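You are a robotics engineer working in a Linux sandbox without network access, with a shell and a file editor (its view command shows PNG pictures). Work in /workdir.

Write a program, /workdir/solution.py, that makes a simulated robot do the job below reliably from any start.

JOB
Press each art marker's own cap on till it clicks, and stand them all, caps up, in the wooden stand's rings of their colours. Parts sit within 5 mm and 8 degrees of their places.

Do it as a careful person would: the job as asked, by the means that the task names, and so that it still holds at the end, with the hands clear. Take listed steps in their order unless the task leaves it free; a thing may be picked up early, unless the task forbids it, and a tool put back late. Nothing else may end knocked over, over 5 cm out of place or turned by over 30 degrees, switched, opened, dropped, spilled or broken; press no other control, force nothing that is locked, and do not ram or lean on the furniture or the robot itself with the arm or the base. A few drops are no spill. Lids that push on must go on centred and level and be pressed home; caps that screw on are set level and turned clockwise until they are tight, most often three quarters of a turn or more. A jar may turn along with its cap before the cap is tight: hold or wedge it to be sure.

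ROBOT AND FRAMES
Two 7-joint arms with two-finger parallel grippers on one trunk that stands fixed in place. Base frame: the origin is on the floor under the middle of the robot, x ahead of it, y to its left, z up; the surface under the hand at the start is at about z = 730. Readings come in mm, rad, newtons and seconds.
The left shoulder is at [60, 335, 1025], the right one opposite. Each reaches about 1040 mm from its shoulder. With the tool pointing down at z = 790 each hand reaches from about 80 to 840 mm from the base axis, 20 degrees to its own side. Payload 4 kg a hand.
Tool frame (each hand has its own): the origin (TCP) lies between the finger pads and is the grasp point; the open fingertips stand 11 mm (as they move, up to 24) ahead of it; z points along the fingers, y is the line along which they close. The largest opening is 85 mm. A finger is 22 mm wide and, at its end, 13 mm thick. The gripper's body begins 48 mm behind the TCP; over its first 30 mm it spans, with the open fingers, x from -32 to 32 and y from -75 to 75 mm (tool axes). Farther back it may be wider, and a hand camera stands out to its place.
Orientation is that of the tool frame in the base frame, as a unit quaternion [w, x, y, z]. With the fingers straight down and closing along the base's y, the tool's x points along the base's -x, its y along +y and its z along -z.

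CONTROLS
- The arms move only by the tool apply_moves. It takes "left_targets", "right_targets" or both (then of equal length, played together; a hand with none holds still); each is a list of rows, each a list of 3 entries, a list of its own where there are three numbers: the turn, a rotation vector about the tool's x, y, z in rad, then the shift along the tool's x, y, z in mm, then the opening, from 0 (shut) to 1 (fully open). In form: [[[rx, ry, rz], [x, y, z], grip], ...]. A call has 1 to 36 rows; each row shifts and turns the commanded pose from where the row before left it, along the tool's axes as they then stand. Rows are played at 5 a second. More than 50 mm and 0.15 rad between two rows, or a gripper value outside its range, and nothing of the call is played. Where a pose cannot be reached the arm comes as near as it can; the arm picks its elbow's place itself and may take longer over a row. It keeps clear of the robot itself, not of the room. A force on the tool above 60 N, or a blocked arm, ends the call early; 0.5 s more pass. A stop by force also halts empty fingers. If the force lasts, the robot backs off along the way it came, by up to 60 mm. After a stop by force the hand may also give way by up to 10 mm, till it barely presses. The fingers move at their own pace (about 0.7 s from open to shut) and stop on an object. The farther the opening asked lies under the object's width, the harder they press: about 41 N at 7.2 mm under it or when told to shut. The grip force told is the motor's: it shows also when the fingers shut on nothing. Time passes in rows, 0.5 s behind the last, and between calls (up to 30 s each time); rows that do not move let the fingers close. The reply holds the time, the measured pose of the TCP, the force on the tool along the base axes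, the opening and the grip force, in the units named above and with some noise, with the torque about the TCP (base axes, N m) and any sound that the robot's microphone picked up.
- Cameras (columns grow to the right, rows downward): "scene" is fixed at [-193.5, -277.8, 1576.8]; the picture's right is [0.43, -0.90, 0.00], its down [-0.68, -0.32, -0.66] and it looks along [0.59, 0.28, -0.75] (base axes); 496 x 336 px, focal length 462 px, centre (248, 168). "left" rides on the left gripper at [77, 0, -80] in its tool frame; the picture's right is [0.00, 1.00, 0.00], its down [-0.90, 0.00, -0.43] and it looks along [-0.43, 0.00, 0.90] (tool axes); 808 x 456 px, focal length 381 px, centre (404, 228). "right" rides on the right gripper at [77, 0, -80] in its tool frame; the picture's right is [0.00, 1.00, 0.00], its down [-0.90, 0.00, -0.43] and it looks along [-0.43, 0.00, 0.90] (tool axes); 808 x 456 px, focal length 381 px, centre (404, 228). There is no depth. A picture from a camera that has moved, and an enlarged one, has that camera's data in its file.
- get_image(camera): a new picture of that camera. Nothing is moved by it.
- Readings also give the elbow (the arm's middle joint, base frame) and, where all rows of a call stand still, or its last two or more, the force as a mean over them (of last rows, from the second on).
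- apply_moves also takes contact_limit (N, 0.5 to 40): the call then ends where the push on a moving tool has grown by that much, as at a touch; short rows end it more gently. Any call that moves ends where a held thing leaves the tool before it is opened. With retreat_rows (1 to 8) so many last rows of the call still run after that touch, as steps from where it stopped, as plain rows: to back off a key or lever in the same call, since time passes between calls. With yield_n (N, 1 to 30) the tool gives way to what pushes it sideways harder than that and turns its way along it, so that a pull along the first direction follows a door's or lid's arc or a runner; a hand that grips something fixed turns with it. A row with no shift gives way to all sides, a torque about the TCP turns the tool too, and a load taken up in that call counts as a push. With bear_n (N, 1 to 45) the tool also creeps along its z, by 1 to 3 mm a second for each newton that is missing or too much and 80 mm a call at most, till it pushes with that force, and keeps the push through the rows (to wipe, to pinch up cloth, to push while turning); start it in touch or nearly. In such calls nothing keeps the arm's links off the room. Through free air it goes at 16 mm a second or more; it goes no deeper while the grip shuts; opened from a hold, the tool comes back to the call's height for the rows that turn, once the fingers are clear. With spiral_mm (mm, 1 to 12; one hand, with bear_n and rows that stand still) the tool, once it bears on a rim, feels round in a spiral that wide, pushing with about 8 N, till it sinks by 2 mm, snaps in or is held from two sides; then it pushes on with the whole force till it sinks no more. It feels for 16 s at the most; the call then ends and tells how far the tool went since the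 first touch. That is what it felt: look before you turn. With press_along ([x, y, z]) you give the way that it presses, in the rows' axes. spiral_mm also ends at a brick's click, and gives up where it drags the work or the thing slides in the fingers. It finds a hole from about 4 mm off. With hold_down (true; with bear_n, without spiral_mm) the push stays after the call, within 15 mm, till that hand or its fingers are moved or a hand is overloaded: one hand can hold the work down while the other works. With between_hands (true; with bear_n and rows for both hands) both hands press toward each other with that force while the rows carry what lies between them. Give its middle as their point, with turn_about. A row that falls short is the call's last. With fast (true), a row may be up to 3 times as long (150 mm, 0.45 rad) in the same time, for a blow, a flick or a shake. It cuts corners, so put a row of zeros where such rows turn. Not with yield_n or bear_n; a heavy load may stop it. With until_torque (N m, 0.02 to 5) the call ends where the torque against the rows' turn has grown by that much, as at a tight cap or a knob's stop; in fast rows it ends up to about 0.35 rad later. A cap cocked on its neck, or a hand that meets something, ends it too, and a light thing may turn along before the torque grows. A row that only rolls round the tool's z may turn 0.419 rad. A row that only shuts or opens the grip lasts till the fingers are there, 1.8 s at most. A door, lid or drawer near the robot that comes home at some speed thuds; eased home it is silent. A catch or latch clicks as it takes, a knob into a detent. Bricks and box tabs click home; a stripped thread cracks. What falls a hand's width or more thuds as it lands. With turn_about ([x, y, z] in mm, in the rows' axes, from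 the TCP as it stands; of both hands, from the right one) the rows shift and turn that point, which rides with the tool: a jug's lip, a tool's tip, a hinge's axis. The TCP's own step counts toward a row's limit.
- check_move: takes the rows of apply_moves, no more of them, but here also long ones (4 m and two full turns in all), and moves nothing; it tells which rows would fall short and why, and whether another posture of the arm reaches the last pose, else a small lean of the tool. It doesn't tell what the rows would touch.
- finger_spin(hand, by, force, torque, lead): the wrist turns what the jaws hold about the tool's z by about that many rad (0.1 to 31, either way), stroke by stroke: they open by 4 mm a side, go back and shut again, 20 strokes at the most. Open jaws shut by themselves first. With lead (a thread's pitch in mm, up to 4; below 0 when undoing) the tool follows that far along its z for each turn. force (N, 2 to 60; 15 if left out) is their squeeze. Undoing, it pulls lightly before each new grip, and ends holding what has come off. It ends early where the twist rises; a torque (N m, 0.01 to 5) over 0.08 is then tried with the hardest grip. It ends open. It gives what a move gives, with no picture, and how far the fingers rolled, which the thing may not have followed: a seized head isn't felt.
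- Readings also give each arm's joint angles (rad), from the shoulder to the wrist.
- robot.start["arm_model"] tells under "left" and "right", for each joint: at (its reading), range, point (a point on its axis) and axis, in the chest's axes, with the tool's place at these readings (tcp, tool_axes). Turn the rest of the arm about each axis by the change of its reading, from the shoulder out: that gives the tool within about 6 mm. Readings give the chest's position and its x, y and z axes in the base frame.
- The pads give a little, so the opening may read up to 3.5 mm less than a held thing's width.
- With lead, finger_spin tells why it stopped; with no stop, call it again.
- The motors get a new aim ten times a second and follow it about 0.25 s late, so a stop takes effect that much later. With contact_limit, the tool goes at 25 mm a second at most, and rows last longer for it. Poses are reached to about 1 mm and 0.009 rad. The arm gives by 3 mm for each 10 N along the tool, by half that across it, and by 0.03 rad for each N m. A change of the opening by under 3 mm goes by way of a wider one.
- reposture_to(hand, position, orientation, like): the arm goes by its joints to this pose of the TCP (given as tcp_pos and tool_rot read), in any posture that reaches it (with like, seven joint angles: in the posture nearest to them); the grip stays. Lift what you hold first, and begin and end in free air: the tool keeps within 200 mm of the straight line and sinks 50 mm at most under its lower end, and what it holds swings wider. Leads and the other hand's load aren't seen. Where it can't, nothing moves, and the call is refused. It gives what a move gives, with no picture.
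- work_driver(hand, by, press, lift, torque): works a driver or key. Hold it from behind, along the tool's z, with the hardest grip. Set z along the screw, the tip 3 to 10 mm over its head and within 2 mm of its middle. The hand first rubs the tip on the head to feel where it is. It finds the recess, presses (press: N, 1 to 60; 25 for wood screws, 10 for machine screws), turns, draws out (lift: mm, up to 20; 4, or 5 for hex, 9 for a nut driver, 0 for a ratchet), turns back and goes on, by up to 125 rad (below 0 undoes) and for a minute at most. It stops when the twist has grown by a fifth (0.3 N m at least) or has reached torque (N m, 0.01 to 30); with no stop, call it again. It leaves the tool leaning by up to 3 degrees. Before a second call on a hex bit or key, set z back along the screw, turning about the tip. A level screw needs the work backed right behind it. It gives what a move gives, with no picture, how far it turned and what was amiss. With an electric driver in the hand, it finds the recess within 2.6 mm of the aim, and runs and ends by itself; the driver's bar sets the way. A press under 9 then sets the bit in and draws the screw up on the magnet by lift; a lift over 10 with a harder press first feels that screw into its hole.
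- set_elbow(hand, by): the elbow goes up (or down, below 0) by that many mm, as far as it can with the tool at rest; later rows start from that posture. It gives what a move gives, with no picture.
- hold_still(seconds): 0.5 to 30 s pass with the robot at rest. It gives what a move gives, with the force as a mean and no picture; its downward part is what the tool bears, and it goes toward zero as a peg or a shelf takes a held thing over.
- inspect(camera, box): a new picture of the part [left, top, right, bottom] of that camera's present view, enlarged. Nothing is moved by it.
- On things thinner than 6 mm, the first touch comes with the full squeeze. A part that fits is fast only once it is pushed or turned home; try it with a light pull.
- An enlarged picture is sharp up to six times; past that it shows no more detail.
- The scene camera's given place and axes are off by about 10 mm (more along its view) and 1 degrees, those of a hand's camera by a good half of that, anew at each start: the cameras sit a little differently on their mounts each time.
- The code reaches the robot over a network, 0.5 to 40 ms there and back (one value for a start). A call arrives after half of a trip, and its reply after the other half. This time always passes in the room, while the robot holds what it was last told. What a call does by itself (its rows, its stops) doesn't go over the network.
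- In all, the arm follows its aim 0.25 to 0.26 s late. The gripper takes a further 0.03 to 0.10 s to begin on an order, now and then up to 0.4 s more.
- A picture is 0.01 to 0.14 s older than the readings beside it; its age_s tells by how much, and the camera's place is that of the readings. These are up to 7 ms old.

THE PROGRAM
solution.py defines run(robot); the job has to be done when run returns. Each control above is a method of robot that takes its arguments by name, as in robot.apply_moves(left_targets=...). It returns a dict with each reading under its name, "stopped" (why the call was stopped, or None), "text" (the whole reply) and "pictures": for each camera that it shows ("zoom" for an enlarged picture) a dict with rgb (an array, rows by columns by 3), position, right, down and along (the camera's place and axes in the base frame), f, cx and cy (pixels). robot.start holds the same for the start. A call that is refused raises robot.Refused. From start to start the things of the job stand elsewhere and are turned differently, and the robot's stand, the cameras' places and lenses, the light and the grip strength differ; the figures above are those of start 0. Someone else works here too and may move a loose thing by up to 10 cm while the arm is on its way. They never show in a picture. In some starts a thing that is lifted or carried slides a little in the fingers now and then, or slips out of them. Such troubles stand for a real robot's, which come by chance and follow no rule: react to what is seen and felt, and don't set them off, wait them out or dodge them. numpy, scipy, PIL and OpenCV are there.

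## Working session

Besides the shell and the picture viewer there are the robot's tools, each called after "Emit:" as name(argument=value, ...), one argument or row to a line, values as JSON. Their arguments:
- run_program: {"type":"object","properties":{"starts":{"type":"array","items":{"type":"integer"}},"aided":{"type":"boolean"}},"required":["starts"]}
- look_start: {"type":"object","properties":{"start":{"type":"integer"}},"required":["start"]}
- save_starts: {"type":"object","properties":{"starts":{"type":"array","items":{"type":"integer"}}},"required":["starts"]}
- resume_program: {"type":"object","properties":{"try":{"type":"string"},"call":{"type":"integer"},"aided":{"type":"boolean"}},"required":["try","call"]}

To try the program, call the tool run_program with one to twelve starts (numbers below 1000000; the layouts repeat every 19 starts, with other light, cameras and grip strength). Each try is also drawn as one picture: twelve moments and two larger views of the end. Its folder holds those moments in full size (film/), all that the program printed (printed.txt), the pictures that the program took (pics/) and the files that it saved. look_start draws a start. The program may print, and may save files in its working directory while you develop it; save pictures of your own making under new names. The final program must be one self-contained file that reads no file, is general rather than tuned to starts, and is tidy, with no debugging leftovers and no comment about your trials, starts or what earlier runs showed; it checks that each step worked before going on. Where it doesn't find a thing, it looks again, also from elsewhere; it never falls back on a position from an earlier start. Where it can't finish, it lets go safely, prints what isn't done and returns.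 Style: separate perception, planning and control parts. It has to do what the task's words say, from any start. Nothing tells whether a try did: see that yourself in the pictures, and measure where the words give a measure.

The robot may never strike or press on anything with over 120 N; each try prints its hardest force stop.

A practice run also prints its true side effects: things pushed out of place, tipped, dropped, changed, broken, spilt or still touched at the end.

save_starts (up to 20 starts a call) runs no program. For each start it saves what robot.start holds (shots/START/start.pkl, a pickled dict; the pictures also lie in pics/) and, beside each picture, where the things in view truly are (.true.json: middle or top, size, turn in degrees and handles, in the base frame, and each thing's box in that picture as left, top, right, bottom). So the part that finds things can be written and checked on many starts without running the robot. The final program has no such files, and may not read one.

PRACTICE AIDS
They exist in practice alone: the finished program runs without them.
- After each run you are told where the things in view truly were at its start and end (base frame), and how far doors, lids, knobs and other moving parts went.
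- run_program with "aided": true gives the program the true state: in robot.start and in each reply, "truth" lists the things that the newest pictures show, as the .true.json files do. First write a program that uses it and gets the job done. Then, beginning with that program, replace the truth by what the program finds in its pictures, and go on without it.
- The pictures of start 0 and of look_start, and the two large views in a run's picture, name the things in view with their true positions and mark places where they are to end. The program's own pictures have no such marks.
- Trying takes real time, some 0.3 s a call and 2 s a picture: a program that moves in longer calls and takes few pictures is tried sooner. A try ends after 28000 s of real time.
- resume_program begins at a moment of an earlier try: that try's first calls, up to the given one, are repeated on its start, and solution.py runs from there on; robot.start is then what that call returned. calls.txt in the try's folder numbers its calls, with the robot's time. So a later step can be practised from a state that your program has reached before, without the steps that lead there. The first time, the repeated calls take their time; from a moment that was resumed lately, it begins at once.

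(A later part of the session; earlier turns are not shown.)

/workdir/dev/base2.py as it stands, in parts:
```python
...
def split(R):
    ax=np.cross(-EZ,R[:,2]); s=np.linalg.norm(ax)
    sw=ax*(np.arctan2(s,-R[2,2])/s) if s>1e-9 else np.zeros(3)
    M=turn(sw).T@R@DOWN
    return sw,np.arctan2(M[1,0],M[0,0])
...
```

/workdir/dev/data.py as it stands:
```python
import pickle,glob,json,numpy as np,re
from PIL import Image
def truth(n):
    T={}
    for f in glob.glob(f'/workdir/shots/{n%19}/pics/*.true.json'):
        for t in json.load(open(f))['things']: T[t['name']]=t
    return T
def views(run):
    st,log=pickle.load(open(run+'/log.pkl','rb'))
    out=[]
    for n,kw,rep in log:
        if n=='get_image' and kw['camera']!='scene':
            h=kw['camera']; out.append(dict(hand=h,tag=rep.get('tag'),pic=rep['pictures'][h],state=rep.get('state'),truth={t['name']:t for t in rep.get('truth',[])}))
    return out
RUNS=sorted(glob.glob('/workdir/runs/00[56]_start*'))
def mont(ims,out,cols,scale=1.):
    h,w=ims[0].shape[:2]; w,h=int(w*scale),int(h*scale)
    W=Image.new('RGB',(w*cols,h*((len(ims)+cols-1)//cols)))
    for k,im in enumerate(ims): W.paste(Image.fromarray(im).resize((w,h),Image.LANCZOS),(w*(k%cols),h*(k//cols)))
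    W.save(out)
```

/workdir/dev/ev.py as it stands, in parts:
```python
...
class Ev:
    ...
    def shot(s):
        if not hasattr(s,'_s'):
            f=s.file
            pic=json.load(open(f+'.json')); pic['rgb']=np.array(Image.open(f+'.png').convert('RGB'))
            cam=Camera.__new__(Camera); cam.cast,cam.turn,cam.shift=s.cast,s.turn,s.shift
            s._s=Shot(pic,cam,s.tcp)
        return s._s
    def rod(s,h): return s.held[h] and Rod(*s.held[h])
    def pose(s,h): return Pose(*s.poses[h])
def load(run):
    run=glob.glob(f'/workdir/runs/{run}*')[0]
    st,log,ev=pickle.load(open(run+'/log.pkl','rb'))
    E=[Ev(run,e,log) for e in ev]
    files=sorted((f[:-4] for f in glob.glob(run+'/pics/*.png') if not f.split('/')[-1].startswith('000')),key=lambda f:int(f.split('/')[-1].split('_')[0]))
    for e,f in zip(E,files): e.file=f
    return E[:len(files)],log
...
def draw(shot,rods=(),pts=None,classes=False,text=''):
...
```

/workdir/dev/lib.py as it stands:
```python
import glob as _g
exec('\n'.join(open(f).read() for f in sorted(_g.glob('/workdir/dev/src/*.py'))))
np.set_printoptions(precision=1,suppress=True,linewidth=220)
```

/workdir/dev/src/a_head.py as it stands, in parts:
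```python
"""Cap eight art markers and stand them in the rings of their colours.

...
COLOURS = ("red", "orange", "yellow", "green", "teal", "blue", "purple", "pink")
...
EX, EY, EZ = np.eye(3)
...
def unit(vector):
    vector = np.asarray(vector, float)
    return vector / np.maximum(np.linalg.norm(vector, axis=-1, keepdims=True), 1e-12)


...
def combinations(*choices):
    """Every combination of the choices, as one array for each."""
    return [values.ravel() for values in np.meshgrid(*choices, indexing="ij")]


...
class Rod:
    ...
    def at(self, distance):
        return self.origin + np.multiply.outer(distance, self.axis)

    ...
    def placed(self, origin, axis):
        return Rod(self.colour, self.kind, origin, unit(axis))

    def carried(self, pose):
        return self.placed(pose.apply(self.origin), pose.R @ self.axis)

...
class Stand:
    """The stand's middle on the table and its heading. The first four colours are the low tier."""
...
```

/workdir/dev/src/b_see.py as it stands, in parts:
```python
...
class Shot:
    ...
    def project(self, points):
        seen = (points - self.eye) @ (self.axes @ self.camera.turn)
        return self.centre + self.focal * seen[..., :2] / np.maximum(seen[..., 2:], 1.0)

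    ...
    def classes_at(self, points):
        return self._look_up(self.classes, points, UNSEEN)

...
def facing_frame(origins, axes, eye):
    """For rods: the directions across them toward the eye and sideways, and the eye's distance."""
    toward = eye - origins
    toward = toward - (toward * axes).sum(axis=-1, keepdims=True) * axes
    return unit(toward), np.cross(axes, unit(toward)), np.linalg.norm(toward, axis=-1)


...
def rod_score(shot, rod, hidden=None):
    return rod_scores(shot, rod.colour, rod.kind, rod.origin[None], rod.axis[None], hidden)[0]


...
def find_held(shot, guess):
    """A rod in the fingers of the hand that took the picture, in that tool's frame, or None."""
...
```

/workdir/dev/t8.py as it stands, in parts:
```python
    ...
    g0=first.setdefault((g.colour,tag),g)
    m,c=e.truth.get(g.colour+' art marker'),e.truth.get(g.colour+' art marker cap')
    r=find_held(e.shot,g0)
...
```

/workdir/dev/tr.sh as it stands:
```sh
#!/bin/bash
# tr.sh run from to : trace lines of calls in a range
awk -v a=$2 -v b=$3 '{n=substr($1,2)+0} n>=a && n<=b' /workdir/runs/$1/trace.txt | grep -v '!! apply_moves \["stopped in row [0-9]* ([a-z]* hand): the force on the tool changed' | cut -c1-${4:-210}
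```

```bash
cd /workdir/dev; ./tr.sh 010_start1 372 405;  ./tr.sh 010_start16 368 405; cat > t12.py <<'E'
"""pictures + classes for run:call pairs"""
from ev import *
import sys
ims=[];cl=[]; cache={}
for a in sys.argv[1:]:
    run,c=a.split(':')
    if run not in cache: cache[run]=load(run)[0]
    e=min(cache[run],key=lambda e:abs(e.call-int(c))); r=e.rod(e.hand); w=None
    if r and 'check_hold' in e.where:
        f=find_held(e.shot,r); w=f and f.carried(e.shot.tool)
    ims.append(draw(e.shot,[w],text=str(e.call))[:,270:540]); cl.append(draw(e.shot,classes=True)[:,270:540])
mont(ims+cl,'m.png',len(ims),1)
E
python3 t12.py 010_start1:379 010_start1:391 010_start16:374 010_start16:386 010_start18:394 010_start19:506
```

```text
[373] > stand_up t=628 sw 93 35
[378]    held capped marker mid [ 5.5  0.7 66.3] d [ 1.1 -0.2 -8.4] daxis [-0.4  2.5  0.1] score 0.42
[385]    feel right True went 0.1 of 66.0 z 937.4 F [-1.  -1.6  0.4] tip [654.  -75.6 800. ]
[386]    !! apply_moves ['the right tool went since the first touch: [-5.0, 1.2, -1.1]']
[387]    feel right True went -0.1 of 66.0 z 936.4 F [-0.1 -0.3  1.2] tip [648.5 -74.1 798.9]
[388]    !! apply_moves ['the right tool went since the first touch: [-0.4, 0.1, -33.4]', 'stopped in row 2 (right hand): it sank and bears again, or is held from two sides; the commanded pose is now the measur
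[388] MISHAP stand_up the marker did not go into its ring
[388] > stand_up t=674 sw 47 47
[391]    held capped marker NOT SEEN
[391] MISHAP stand_up the capped marker was not seen in the right hand
[391] > stand_up t=676 sw 47 46
[394]    held capped marker mid [ 1.   0.9 63.7] d [-4.5  0.2 -2.7] daxis [-0.8 -4.7  0.1] score 0.16
[400]    feel right True went 31.5 of 66.0 z 901.4 F [0.  1.  0.8] tip [654.  -77.3 766.8]
[401]    !! apply_moves ['the right tool went since the first touch: [-5.1, 1.7, -1.1]']
[402]    feel right True went -0.2 of 66.0 z 900.3 F [2.  0.1 1.5] tip [649.6 -76.4 765.7]
[405]    standing blue dtop [-1.3 -0.1  1.9] score 0.20
[405] > finish purple t=710 sw 47 48
[405] > fetch purple marker t=710 sw 47 48
[370] > stand_up t=616 sw 76 31
[376]    held capped marker mid [-3.6  0.9 77.7] d [-8.4  0.6  1.5] daxis [-1.  -8.2  0. ] score 0.16
[380]    feel right True went 6.9 of 66.0 z 940.0 F [-0.6  0.   0.7] tip [392.  -50.1 791.2]
[381]    !! apply_moves ['the right tool went since the first touch: [3.5, -4.0, -3.4]']
[382]    feel right True went -0.2 of 66.0 z 936.2 F [ 0.2 -1.1  1.2] tip [395.8 -54.4 787.4]
[383]    !! apply_moves ['the right tool went since the first touch: [-4.5, -3.5, -15.6]', 'stopped in row 2 (right hand): it sank and bears again, or is held from two sides; the commanded pose is now the measu
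[383] MISHAP stand_up the marker did not go into its ring
[383] > stand_up t=664 sw 29 42
[386]    held capped marker mid [ 5.7  0.8 76.3] d [ 9.3 -0.1 -1.4] daxis [-0.6  8.1 -0.1] score 0.12
[391]    feel right True went 8.3 of 66.0 z 936.4 F [-0.7  0.4  1.4] tip [389.1 -50.7 788.9]
[392]    !! apply_moves ['the right tool went since the first touch: [-5.1, -1.6, -14.1]', 'stopped in row 2 (right hand): it sank and bears again, or is held from two sides; the commanded pose is now the measu
[393]    feel right True went -0.1 of 66.0 z 922.5 F [0.3 0.  1.2] tip [381.4 -49.5 775. ]
[394]    !! apply_moves ['the right tool went since the first touch: [1.8, 4.3, -1.3]']
[394] MISHAP stand_up the marker did not go into its ring
[394] > stand_up t=706 sw 29 39
[397]    held capped marker mid [23.4  0.  70.4] d [17.7 -0.8 -5.9] daxis [ 1.  16.7 -0.4] score 0.66
[402]    feel right True went 41.6 of 66.0 z 901.1 F [0.2 0.1 2. ] tip [387.6 -49.7 756.1]
[405]    standing blue dtop [-1.   0.  -1.2] score 0.33
[405] > finish purple t=721 sw 29 34
[405] > fetch purple marker t=721 sw 29 34
```

View /workdir/dev/m.png

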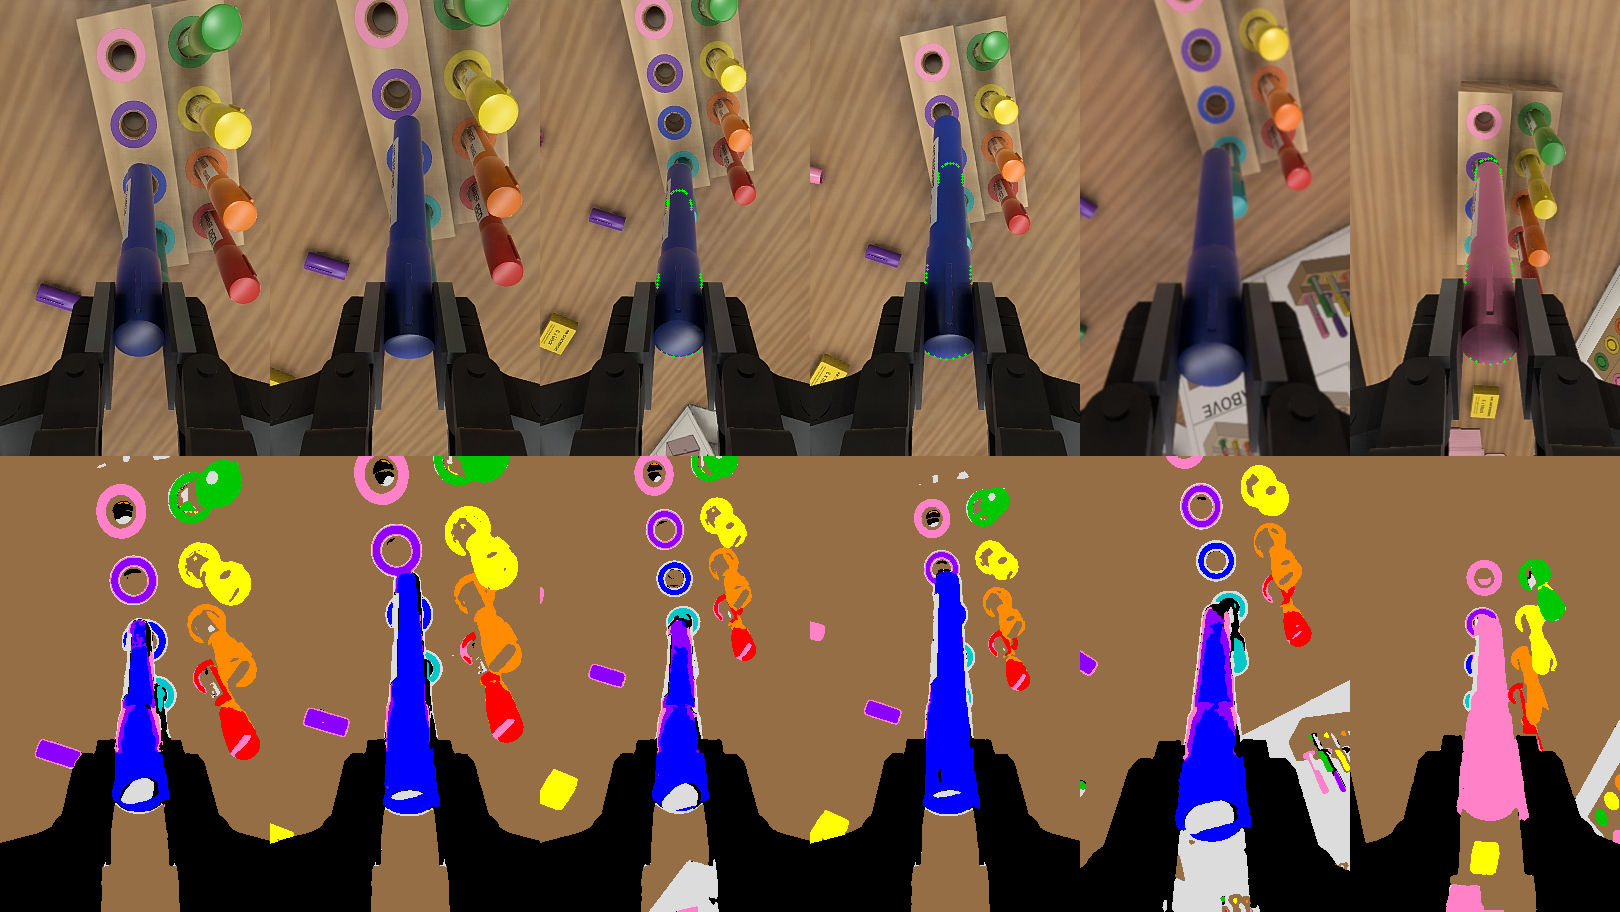

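```bash
cd /workdir/dev; cat > t13.py <<'E'
"""hanging fits: tail errors of prior and fit; classes on the true tail"""
from ev import *
import sys,collections
cnt=collections.defaultdict(lambda:np.zeros(12)); ims=[]; errs=[]
for run in sys.argv[1:]:
  E,log=load(run); seen=set()
  for e in E:
    if 'check_hold' not in e.where or not e.rod(e.hand).hangs: continue
    g=e.rod(e.hand); m,c=e.truth.get(g.colour+' art marker'),e.truth.get(g.colour+' art marker cap')
    if not m: continue
    first=g.colour not in seen; seen.add(g.colour)
    R=e.shot.tool.R; gw=g.carried(e.shot.tool)
    if c: ax=unit(np.subtract(c['centre'],m['centre']))
    else: ax=None
    # the axis from the grip point and the true middle
    grip=gw.at(132); grip=grip if not c else np.array(c['centre'])+11*ax
    ax=unit(grip-m['centre']); true=gw.placed(m['centre']-67*ax,ax)
    r=find_held(e.shot,g); w=r and r.carried(e.shot.tool)
    near,aside,_=facing_frame(true.origin,true.axis,e.shot.eye)
    st,sd=combinations(np.arange(6,30,3.),np.array([-3,0,3.]))
    cnt[g.colour]+=np.bincount(e.shot.classes_at(true.at(st)+6.5*near+sd[:,None]*aside),minlength=12)
    print(run[4:],e.call,g.colour.ljust(6),'first' if first else 'again','tilt %.0f'%np.degrees(np.arcsin(-g.axis[0])),'prior',(gw.origin-true.origin)@R,'fit',w and (w.origin-true.origin)@R,w and 'sc %.2f'%rod_score(e.shot,w,(112,141)))
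    if w is None or np.linalg.norm(((w.origin-true.origin)@R)[:2])>3: ims.append(draw(e.shot,[w],text=str(e.call))[:,270:540])
for c in COLOURS: print(c.ljust(7),(100*cnt[c]/max(cnt[c].sum(),1)).round().astype(int))
if ims: mont(ims[:12],'m.png',6,1)
E
python3 t13.py 010_start1 010_start16 010_start18 010_start19; python3 - <<'E'
import sys; sys.path.insert(0,'/workdir/dev')
from ev import *
ims=[]
for run,calls in (('010_start1',(516,522,528)),('010_start16',(545,)),('010_start18',(322,)),('010_start19',(373,))):
    E,log=load(run)
    for e in E:
        if e.call in calls:
            st=Stand(*e.stand); c=e.shot.project(st.pose.p+80*EZ).astype(int); x=np.clip(c[0]-200,0,408); y=np.clip(c[1]-150,0,156)
            ims+=[draw(e.shot,[],text='')[y:y+300,x:x+400],draw(e.shot,classes=True)[y:y+300,x:x+400]]
mont(ims,'/workdir/dev/m2.png',4,1)
E
```

```text
start1 74 red    first tilt 6 prior [ 0.5  1.4 -0.8] fit [0.7 1.2 1.5] sc 0.83
start1 137 orange first tilt 5 prior [ 3.1 -1.9 -1.9] fit [ 1.8 -0.8  1.1] sc 0.86
start1 196 yellow first tilt 5 prior [ 1.4 -1.9 -0.2] fit [ 1.7 -0.3  1.6] sc 0.99
start1 256 green  first tilt 5 prior [ 0.4 -0.6 -0.8] fit [ 1.2 -0.3  1.1] sc 0.65
start1 317 teal   first tilt 5 prior [ 0.2  0.9 -0.2] fit [0.7 2.4 1.9] sc 0.23
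start1 376 blue   first tilt 5 prior [ 0.7 -1.7 -1.3] fit [-17.8   0.2   0.4] sc 0.16
start1 386 blue   again tilt -3 prior [-50.4   1.4   9.3] fit [-31.1   2.    7.7] sc 0.12
start1 397 blue   again tilt 5 prior [-35.4   0.8   9.9] fit [ 2.6 -1.3 -0.9] sc 0.66
start1 472 purple first tilt 5 prior [ 0.8 -1.6 -1.3] fit [ 1.  -0.1  1.2] sc 0.33
start1 530 pink   first tilt 5 prior [ 1.1  0.4 -0.7] fit [5.2 0.5 1.5] sc 0.91
start16 74 red    first tilt 6 prior [ 0.5  1.4 -0.8] fit [0.7 1.2 1.5] sc 0.83
start16 137 orange first tilt 5 prior [ 3.1 -1.9 -1.9] fit [ 1.8 -0.8  1.1] sc 0.86
start16 196 yellow first tilt 5 prior [ 1.4 -1.9 -0.2] fit [ 1.7 -0.3  1.6] sc 0.99
start16 256 green  first tilt 5 prior [ 0.4 -0.6 -0.8] fit [ 1.2 -0.3  1.1] sc 0.65
start16 317 teal   first tilt 5 prior [ 0.2  0.9 -0.2] fit [0.7 2.4 1.9] sc 0.23
start16 376 blue   first tilt 5 prior [ 0.7 -1.7 -1.3] fit [-17.8   0.2   0.4] sc 0.16
start16 386 blue   again tilt -3 prior [-50.4   1.4   9.3] fit [-31.1   2.    7.7] sc 0.12
start16 397 blue   again tilt 5 prior [-35.4   0.8   9.9] fit [ 2.6 -1.3 -0.9] sc 0.66
start16 472 purple first tilt 5 prior [ 0.8 -1.6 -1.3] fit [ 1.  -0.1  1.2] sc 0.33
start16 530 pink   first tilt 5 prior [ 1.1  0.4 -0.7] fit [5.2 0.5 1.5] sc 0.91
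start18 78 red    first tilt 5 prior [ 1.7 -0.5 -0.3] fit [1.6 1.7 1.2] sc 0.42
start18 137 orange first tilt 5 prior [1.1 1.  0. ] fit [1.3 0.7 1.8] sc 0.73
start18 196 yellow first tilt 5 prior [ 1.3 -0.4 -0.7] fit [2.  2.  1.7] sc 0.65
start18 256 green  first tilt 5 prior [ 0.1 -0.4  0.1] fit [ 0.9 -0.6  1.8] sc 0.54
start18 313 teal   first tilt 5 prior [ 0.1  0.1 -0.7] fit [-0.1  1.3  1.7] sc 0.30
start18 394 blue   first tilt 5 prior [ 1.6  0.  -0.1] fit None None
start18 397 blue   again tilt 5 prior [-0.1 -0.5 -0.4] fit None None
start18 400 blue   again tilt 5 prior [-0.9  0.3 -0.3] fit None None
start18 403 blue   again tilt 5 prior [ 0.4 -0.6 -0.2] fit None None
start18 406 blue   again tilt 5 prior [ 1.4 -0.7 -0.7] fit None None
start19 73 yellow first tilt 5 prior [ 1.8 -1.3 -0.8] fit [ 2.7 -0.5  0.8] sc 0.90
start19 135 green  first tilt 5 prior [ 2.4  0.1 -0.6] fit [ 3.  -0.3  1.7] sc 0.67
start19 193 red    first tilt 5 prior [-1.4  2.7 -2. ] fit [0.7 1.1 0.9] sc 0.83
start19 253 orange first tilt 5 prior [-0.5  0.4 -0.1] fit [-0.2 -0.2  2.2] sc 0.84
start19 308 teal   first tilt 5 prior [ 2.1  0.8 -1.2] fit [ 2.4 -0.2  1.1] sc 0.44
start19 366 blue   first tilt 5 prior [ 1.2  0.2 -0.2] fit [ 0.1 -1.4  1.7] sc 0.33
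start19 429 purple first tilt 5 prior [ 1.   0.3 -0.1] fit [ 0.9 -1.9  1.2] sc 0.37
start19 505 pink   first tilt 4 prior [-0.5 -0.9 -0.4] fit [1.7 0.  1.8] sc 0.66
red     [97  0  0  0  0  0  0  2  1  0  0  0]
orange  [  0 100   0   0   0   0   0   0   0   0   0   0]
yellow  [  0   0 100   0   0   0   0   0   0   0   0   0]
green   [  0   0   0 100   0   0   0   0   0   0   0   0]
teal    [ 0  0  0  0 77  0  0  0  0 19  4  0]
blue    [ 0  0  0  0  0 45 45  1  0  0  9  0]
purple  [  0   0   0   0   0   0 100   0   0   0   0   0]
pink    [  0   0   0   0   0   0   0 100   0   0   0   0]
```

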